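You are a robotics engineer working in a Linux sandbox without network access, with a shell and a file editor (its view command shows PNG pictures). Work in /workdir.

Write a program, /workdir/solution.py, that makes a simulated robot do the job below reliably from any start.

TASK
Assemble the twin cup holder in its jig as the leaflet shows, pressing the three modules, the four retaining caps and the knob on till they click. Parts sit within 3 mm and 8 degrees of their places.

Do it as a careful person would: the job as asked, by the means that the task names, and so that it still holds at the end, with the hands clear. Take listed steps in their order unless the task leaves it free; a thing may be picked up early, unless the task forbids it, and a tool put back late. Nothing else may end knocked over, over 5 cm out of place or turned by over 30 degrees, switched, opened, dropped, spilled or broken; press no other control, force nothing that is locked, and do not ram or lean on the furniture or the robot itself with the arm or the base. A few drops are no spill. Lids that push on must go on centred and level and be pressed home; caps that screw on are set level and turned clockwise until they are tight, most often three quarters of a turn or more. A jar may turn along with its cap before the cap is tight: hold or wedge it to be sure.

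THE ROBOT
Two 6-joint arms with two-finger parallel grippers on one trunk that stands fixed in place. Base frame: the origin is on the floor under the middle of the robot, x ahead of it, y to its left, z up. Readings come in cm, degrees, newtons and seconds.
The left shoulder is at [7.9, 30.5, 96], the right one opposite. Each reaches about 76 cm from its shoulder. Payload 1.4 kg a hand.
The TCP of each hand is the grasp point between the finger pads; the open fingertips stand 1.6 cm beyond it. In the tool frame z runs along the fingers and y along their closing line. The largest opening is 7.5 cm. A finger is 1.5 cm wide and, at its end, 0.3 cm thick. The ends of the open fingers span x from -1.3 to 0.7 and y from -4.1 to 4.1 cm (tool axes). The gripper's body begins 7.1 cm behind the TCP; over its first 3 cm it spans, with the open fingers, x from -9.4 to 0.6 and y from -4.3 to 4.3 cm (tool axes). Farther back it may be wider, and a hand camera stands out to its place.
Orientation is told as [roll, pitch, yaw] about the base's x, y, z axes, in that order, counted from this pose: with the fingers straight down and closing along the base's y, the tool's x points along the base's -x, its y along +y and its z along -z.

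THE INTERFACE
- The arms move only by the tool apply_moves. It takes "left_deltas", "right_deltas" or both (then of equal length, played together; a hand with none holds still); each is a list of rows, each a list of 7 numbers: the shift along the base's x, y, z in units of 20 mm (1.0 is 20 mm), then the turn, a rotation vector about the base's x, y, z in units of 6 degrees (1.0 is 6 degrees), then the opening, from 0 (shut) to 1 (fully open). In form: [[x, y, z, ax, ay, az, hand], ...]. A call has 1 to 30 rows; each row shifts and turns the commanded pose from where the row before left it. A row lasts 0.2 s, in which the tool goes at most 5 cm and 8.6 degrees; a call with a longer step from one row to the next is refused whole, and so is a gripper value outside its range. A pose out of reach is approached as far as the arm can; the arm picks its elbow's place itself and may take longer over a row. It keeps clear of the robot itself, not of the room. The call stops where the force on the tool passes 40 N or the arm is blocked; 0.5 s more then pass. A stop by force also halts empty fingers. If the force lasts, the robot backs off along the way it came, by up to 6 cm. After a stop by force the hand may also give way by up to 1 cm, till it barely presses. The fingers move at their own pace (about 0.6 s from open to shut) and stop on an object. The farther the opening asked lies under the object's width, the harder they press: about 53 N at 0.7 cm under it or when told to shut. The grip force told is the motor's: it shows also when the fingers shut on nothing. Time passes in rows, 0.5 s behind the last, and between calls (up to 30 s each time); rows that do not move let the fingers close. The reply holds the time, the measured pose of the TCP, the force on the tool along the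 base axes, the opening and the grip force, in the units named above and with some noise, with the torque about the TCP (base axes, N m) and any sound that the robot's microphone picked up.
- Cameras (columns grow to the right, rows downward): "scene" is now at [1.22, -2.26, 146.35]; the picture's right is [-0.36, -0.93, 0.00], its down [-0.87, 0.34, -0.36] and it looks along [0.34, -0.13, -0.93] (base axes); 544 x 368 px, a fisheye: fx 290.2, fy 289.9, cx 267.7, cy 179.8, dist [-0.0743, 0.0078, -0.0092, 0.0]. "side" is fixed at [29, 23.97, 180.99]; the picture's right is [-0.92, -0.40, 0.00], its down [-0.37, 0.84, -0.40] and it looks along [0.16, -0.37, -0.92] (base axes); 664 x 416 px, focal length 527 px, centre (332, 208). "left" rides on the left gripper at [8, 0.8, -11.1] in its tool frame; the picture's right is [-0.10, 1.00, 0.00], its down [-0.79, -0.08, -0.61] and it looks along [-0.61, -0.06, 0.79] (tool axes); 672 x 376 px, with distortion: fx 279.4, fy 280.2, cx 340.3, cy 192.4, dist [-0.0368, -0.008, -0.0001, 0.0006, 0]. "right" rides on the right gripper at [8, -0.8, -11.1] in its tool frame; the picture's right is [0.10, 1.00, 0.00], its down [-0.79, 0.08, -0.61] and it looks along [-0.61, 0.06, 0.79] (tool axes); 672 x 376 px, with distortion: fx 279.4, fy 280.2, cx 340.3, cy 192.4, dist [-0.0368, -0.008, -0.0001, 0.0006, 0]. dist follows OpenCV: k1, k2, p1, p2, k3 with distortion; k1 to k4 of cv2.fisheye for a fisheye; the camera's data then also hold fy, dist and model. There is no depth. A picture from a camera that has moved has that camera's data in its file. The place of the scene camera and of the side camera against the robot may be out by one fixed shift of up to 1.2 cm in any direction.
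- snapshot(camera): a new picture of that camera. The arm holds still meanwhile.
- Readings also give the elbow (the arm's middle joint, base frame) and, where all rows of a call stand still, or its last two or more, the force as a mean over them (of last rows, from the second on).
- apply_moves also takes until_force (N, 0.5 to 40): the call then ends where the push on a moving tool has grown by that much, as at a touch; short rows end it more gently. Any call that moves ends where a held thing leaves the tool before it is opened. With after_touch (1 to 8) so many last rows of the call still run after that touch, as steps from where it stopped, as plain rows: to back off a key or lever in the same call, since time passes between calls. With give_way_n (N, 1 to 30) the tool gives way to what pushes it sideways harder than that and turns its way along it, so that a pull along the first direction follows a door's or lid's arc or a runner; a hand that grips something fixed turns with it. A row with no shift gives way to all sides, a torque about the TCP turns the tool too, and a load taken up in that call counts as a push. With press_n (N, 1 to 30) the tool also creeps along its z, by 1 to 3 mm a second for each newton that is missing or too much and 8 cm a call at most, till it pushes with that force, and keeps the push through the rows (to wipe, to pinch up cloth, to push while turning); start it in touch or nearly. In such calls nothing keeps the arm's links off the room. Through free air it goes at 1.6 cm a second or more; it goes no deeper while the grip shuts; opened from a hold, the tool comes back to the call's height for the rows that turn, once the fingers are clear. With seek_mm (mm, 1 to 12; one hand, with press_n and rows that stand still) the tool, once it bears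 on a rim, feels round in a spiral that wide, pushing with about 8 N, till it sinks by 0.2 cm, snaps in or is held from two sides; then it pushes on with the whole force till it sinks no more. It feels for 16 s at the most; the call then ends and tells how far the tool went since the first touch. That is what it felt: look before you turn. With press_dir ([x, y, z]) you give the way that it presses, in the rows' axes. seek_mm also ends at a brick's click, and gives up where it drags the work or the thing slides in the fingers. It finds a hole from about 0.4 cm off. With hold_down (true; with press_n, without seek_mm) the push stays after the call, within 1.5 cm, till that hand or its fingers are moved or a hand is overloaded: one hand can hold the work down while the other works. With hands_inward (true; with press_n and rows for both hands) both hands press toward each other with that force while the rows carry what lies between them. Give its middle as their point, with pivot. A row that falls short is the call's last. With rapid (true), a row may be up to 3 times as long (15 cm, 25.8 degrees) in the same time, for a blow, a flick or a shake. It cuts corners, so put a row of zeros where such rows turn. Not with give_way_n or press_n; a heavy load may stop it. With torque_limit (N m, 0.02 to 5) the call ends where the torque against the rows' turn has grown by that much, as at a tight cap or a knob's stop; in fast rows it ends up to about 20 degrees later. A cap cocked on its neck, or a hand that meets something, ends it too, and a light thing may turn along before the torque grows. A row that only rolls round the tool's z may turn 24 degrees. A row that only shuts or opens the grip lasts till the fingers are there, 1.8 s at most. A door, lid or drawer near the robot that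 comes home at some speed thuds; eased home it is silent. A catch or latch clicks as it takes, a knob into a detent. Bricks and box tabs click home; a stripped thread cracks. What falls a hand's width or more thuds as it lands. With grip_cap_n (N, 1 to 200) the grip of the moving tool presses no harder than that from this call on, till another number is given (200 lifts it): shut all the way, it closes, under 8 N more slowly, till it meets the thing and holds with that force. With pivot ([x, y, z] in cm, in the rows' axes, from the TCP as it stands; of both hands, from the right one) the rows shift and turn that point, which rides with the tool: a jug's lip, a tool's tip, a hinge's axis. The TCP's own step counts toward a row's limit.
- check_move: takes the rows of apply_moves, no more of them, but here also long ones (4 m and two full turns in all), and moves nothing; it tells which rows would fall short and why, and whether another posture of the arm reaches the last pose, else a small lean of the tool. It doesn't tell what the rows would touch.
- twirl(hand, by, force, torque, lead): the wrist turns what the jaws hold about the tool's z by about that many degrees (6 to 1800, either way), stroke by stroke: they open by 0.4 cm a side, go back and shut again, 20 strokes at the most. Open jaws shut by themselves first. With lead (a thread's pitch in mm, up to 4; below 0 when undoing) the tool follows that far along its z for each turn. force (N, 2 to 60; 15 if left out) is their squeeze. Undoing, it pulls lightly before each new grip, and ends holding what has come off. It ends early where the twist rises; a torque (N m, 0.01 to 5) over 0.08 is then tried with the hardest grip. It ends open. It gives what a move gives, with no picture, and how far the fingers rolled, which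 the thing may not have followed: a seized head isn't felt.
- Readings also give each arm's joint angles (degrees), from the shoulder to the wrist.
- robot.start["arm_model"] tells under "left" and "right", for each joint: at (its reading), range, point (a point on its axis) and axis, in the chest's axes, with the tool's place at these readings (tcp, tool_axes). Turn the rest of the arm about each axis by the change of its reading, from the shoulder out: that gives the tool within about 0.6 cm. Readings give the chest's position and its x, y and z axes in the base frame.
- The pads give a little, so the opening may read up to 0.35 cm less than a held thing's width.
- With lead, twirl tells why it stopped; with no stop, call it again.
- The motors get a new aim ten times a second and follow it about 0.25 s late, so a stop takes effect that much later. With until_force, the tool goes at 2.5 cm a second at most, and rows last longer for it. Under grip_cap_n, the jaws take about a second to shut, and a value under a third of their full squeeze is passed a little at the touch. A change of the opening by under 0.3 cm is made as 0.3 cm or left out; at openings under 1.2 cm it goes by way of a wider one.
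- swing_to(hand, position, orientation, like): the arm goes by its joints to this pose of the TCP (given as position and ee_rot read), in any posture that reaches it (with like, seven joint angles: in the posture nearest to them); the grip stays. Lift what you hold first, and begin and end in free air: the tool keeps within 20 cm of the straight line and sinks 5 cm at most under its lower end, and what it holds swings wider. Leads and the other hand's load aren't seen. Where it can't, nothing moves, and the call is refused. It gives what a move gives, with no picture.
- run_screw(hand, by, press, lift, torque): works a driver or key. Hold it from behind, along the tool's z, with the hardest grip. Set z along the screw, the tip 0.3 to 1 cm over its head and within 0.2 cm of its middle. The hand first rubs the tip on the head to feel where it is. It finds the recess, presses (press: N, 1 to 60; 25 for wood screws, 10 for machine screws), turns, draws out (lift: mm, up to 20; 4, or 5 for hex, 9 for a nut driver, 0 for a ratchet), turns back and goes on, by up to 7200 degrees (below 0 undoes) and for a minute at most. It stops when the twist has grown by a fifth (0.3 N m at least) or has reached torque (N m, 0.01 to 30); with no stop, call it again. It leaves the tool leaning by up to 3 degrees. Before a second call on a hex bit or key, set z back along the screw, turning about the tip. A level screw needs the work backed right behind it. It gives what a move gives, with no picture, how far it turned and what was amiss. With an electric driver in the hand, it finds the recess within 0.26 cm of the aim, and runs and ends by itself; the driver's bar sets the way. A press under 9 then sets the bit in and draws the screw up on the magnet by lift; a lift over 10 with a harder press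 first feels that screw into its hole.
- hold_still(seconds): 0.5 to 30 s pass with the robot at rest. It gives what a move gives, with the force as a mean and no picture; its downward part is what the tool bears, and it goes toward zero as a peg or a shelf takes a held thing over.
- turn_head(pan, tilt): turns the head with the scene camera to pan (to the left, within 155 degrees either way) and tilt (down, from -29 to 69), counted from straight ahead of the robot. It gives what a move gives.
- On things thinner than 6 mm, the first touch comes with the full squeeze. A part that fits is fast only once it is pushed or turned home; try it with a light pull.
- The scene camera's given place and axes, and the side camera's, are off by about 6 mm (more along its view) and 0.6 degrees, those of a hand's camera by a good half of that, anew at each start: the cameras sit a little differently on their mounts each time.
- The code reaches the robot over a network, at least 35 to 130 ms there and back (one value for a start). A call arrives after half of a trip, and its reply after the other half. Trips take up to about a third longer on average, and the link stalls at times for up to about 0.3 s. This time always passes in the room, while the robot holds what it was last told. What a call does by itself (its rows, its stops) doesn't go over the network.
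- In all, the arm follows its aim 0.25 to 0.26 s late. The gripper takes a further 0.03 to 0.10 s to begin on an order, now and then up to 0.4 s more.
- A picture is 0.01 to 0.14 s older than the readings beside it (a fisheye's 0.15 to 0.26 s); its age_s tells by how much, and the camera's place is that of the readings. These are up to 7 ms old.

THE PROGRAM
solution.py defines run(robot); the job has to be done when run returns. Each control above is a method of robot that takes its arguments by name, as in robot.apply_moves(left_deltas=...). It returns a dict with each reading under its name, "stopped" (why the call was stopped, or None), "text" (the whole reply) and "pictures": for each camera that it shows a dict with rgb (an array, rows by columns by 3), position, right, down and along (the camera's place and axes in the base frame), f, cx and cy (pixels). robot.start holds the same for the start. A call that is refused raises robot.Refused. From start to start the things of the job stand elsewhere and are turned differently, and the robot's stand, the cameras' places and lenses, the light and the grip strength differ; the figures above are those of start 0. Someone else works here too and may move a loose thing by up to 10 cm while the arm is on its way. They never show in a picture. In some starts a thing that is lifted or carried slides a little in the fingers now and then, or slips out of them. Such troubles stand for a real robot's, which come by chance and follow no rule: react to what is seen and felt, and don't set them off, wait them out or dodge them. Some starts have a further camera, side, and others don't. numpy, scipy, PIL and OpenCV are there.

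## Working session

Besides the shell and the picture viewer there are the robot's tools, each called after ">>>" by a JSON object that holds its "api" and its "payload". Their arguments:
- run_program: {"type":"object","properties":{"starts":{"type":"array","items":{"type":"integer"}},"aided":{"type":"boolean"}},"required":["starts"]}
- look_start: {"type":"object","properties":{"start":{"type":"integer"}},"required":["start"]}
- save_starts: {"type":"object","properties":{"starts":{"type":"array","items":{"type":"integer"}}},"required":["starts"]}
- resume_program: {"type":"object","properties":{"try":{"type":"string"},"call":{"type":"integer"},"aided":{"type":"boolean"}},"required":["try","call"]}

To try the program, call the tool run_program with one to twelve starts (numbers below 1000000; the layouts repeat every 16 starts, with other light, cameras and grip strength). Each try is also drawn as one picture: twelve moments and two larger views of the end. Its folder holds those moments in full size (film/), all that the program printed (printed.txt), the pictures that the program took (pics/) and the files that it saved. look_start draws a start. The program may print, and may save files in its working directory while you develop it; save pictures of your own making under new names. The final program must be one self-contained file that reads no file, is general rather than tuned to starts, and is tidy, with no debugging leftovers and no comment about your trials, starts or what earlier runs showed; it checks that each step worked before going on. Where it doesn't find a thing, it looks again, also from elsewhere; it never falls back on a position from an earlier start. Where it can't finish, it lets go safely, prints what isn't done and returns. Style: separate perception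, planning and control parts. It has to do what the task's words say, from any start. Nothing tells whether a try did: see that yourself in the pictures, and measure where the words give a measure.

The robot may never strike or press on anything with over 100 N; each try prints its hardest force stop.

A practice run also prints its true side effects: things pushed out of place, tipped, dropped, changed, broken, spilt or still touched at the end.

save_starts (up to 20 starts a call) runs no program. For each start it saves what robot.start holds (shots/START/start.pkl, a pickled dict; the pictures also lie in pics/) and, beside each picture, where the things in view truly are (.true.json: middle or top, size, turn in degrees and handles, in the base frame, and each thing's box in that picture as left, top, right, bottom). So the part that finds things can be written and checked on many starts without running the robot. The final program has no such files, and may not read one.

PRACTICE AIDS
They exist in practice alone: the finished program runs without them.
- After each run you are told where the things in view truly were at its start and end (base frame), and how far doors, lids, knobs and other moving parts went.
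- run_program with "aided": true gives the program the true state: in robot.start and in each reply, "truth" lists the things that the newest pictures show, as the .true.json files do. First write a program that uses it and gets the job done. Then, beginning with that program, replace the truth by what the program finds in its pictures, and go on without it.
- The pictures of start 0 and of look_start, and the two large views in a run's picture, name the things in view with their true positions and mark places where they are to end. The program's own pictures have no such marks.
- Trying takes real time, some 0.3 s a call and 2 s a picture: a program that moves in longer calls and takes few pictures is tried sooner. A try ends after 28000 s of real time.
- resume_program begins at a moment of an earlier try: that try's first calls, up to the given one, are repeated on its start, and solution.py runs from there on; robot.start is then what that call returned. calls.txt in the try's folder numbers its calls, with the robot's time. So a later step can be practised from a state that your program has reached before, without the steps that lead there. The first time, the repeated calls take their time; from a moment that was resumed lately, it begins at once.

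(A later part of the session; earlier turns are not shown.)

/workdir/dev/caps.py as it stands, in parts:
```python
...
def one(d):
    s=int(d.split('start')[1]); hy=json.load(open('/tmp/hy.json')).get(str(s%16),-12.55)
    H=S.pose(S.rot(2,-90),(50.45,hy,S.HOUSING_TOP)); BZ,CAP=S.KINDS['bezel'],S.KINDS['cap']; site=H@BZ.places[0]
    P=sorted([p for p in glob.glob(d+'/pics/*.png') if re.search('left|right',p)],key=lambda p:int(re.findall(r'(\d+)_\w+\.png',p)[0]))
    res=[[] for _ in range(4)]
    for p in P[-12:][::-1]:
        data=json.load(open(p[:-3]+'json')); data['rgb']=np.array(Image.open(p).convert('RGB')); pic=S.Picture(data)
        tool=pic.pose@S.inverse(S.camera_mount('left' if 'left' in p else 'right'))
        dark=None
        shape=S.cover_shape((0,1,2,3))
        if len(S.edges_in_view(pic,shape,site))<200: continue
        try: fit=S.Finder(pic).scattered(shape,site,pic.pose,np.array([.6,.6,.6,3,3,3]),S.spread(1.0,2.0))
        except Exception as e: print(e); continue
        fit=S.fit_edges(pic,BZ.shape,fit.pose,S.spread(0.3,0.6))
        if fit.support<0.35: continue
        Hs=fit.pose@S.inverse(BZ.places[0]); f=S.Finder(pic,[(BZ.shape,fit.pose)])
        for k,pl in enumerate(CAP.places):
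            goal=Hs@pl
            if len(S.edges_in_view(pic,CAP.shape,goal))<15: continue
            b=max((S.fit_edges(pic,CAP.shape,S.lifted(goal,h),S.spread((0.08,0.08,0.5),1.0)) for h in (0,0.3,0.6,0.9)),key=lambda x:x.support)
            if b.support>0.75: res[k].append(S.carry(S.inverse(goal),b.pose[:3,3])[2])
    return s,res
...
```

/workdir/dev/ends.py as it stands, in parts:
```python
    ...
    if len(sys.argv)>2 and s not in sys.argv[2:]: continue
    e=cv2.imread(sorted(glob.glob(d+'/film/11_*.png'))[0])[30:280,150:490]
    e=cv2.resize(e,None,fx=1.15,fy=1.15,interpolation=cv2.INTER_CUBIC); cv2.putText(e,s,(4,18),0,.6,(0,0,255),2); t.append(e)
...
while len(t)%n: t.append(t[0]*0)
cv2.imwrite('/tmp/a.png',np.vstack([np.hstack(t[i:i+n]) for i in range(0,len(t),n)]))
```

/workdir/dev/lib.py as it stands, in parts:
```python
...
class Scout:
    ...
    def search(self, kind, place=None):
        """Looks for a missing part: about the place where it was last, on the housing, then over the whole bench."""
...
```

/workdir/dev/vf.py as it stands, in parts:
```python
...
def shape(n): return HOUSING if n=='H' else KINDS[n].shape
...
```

```bash
cd /workdir/dev; echo '{"0":-17.5,"1":-7.5,"2":-7.5,"4":-7.5,"10":-22.6,"14":-7.5}' > /tmp/hy.json; OMP_NUM_THREADS=1 python caps.py 034; python - <<'E'
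import cv2,glob,re,numpy as np
T=[]
for d in sorted(glob.glob('/workdir/runs/034_start*')):
    e=cv2.imread(sorted(glob.glob(d+'/film/11_*.png'))[0])
    h,s,v=cv2.split(cv2.cvtColor(e,cv2.COLOR_BGR2HSV)); b=((h>98)&(h<120)&(s>90)&(v>30)).astype(np.float32)
    dark=cv2.blur(((v<70)&(v>3)).astype(np.float32),(41,25))
    b=cv2.GaussianBlur(b*dark**2,(0,0),14); cy,cx=np.unravel_index(b.argmax(),b.shape)
    x=int(np.clip(cx-95,0,e.shape[1]-190)); y=int(np.clip(cy-70,0,e.shape[0]-140))
    t=cv2.resize(e[y:y+140,x:x+190],(380,280),interpolation=cv2.INTER_CUBIC); cv2.putText(t,d.split('start')[1],(4,22),0,0.8,(0,0,255),2); T.append(t)
T+=[T[0]*0]*2
cv2.imwrite('/tmp/a.png',np.vstack([np.hstack(T[i:i+4]) for i in range(0,12,4)]))
d='/workdir/runs/034_start440'
P=sorted([p for p in glob.glob(d+'/pics/*.png') if re.search('left|right',p)],key=lambda p:int(re.findall(r'(\d+)_\w+\.png',p)[0]))
C=[]
for k,p in enumerate(P):
    if k<0.6*len(P): continue
    im=cv2.imread(p); h,s,v=cv2.split(cv2.cvtColor(im,cv2.COLOR_BGR2HSV))
    o=((h>3)&(h<17)&(s>120)&(v>70)).astype(np.uint8)
    n,l,st,c=cv2.connectedComponentsWithStats(cv2.morphologyEx(o,cv2.MORPH_CLOSE,np.ones((7,7),np.uint8)))
    if (st[1:,4]>60).sum()>=4: C.append((p,im))
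print([p[-14:] for p,_ in C])
pick=[C[int(i)] for i in np.linspace(max(0,len(C)-12),len(C)-1,4)]
for p,im in pick: cv2.putText(im,p.split('/')[-1],(4,22),0,0.7,(0,0,255),2)
cv2.imwrite('/tmp/b.png',np.vstack([np.hstack([im for _,im in pick[i:i+2]]) for i in (0,2)]))
E
```

```text
430   --  (n=0)  +0.10 (n=12)    --  (n=0)    --  (n=0)
431 +0.13 (n=4)  +0.14 (n=5)  +0.08 (n=5)  +0.07 (n=5)
432 +0.13 (n=2)  +0.01 (n=1)  +0.08 (n=4)  +0.13 (n=4)
433 +0.13 (n=7)  +0.08 (n=7)  +0.02 (n=1)  +0.02 (n=7)
434   --  (n=0)  +0.10 (n=7)  -0.00 (n=1)    --  (n=0)
435 +0.09 (n=7)  +0.12 (n=6)  +0.07 (n=1)  -0.01 (n=7)
438 -0.00 (n=4)  +0.24 (n=5)  +0.07 (n=4)  +0.11 (n=5)
440 +0.06 (n=3)  +0.35 (n=5)  +0.06 (n=2)  +0.15 (n=5)
441 +0.09 (n=8)  +0.23 (n=9)  +0.07 (n=1)  +0.08 (n=9)
444 +0.14 (n=5)  +0.28 (n=9)    --  (n=0)  +0.05 (n=9)
['/578_right.png', '/580_right.png', '/584_right.png', '/588_right.png', '/595_right.png', '/598_right.png', '/600_right.png', '/639_right.png', '/645_right.png', '/650_right.png', '/653_right.png', '/665_right.png', '/669_right.png', '/671_right.png', '/715_right.png', '/717_right.png', '/727_right.png', '/762_right.png', '/774_right.png', '/777_right.png']
```

View /tmp/a.png

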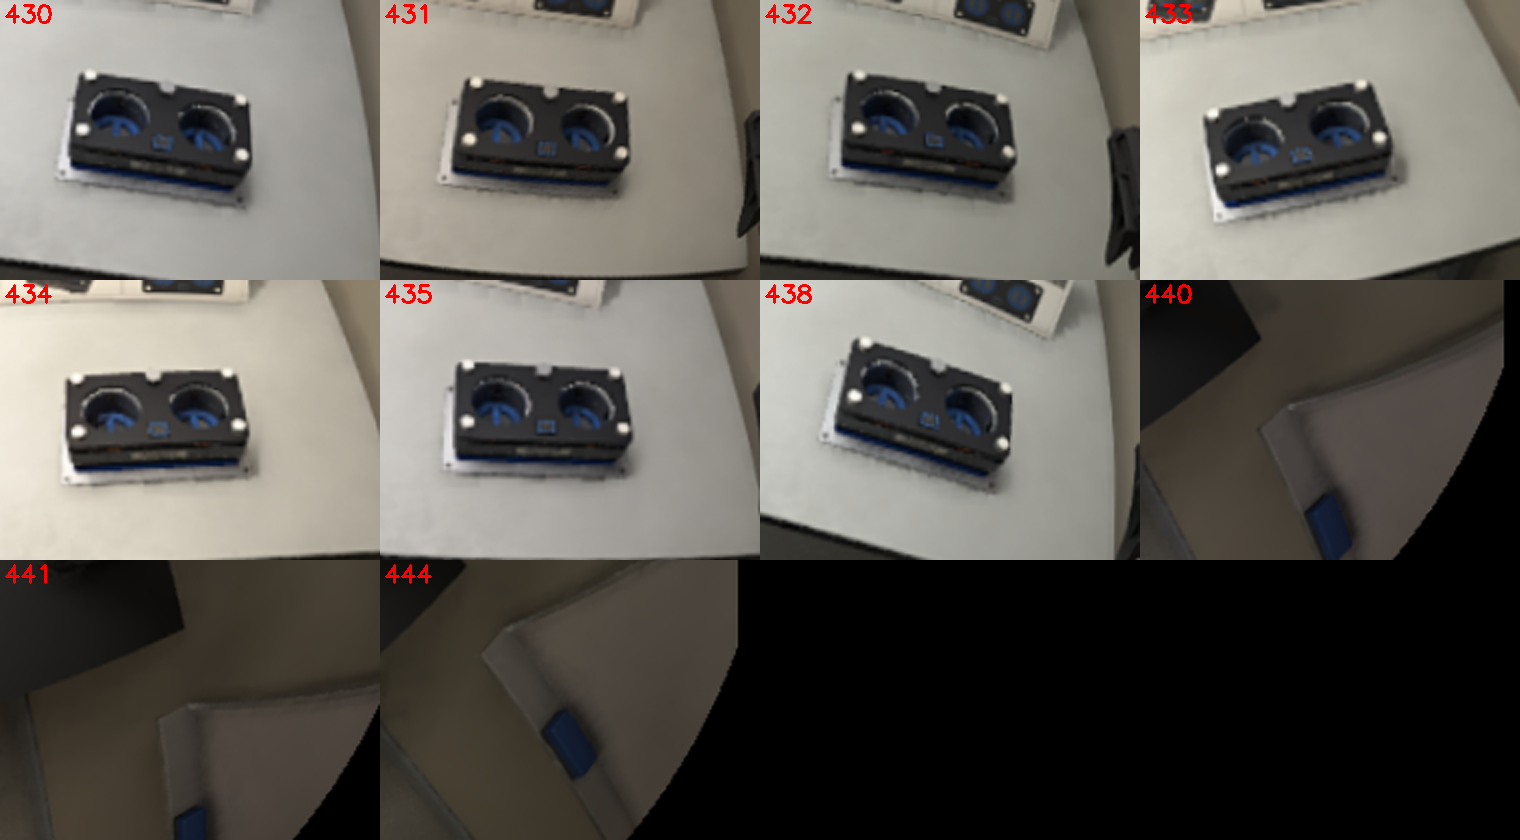

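View /tmp/b.png

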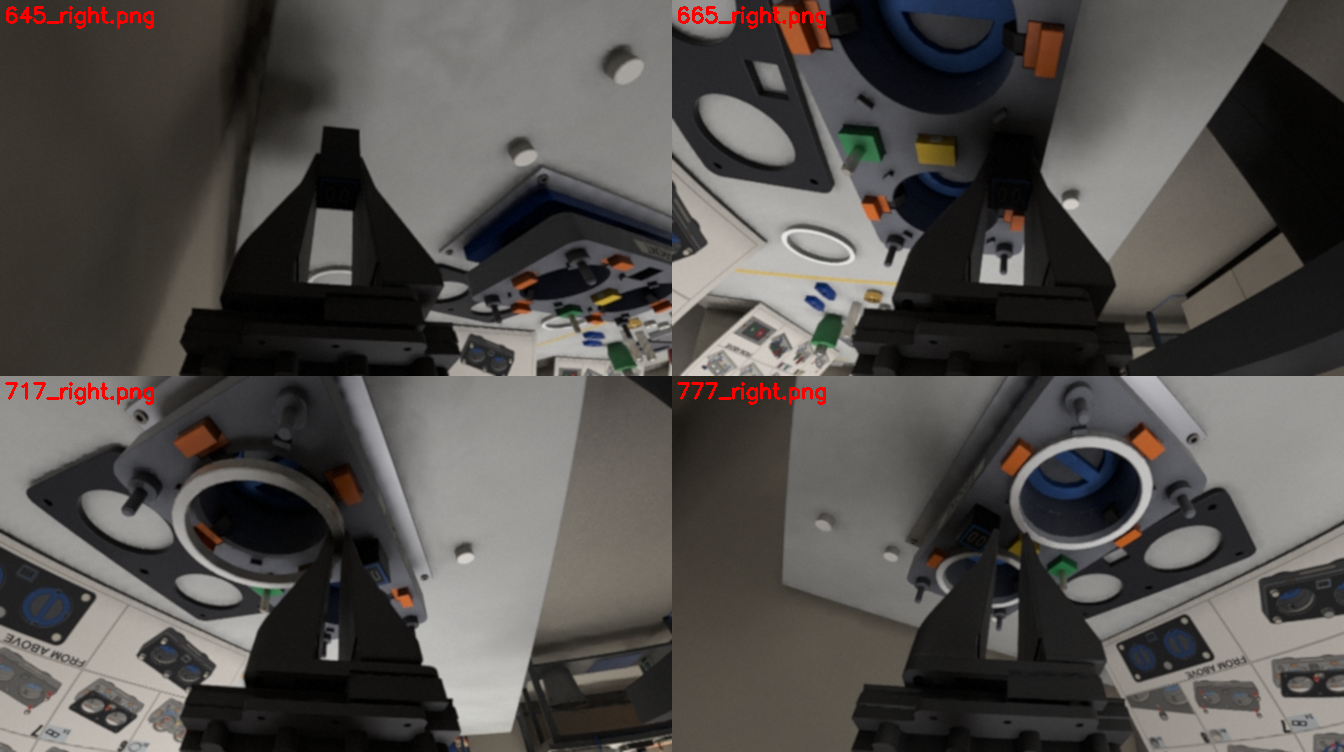

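```bash
cd /workdir/dev; python - <<'E'
import cv2,glob,numpy as np
T=[]
for s in (440,441,444):
    e=cv2.imread(sorted(glob.glob(f'/workdir/runs/034_start{s}/film/11_*.png'))[0])
    t=cv2.resize(e,None,fx=1.4,fy=1.4,interpolation=cv2.INTER_CUBIC); cv2.putText(t,str(s),(4,26),0,0.9,(0,0,255),2); T.append(t)
T.append(cv2.resize(cv2.imread(sorted(glob.glob('/workdir/runs/034_start444/film/00_*.png'))[0]),None,fx=1.4,fy=1.4)); cv2.putText(T[-1],'444 at 0 s',(4,26),0,0.9,(0,0,255),2)
cv2.imwrite('/tmp/a.png',np.vstack([np.hstack(T[:2]),np.hstack(T[2:])]))
E
md5sum /workdir/solution.py final_033.py /workdir/runs/034_start444/solution.py /workdir/runs/033_start420/solution.py; cat /workdir/runs/034_start*/printed.txt | sort | uniq -c
```

```text
c001e7e12389c583bfa2586eeb017389  /workdir/solution.py
c001e7e12389c583bfa2586eeb017389  final_033.py
c001e7e12389c583bfa2586eeb017389  /workdir/runs/034_start444/solution.py
c001e7e12389c583bfa2586eeb017389  /workdir/runs/033_start420/solution.py
     10 The cup holder is assembled.
```

View /tmp/a.png

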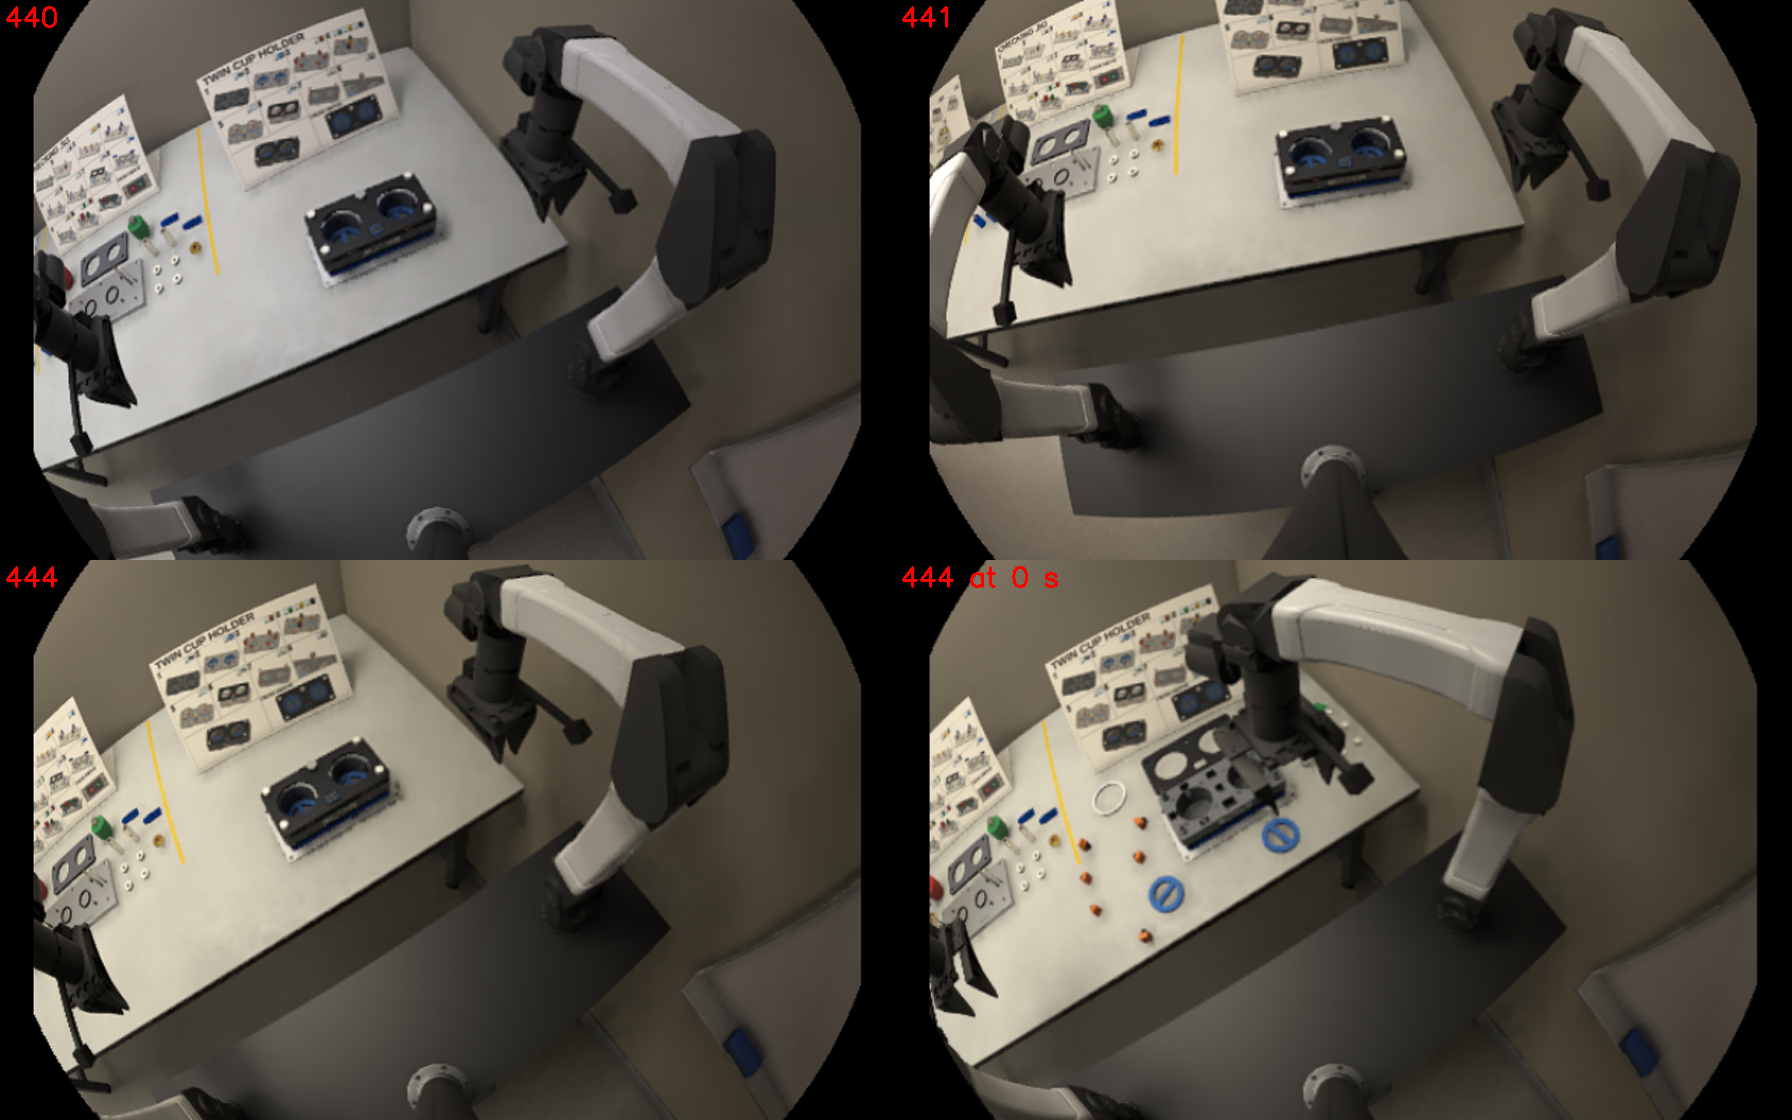

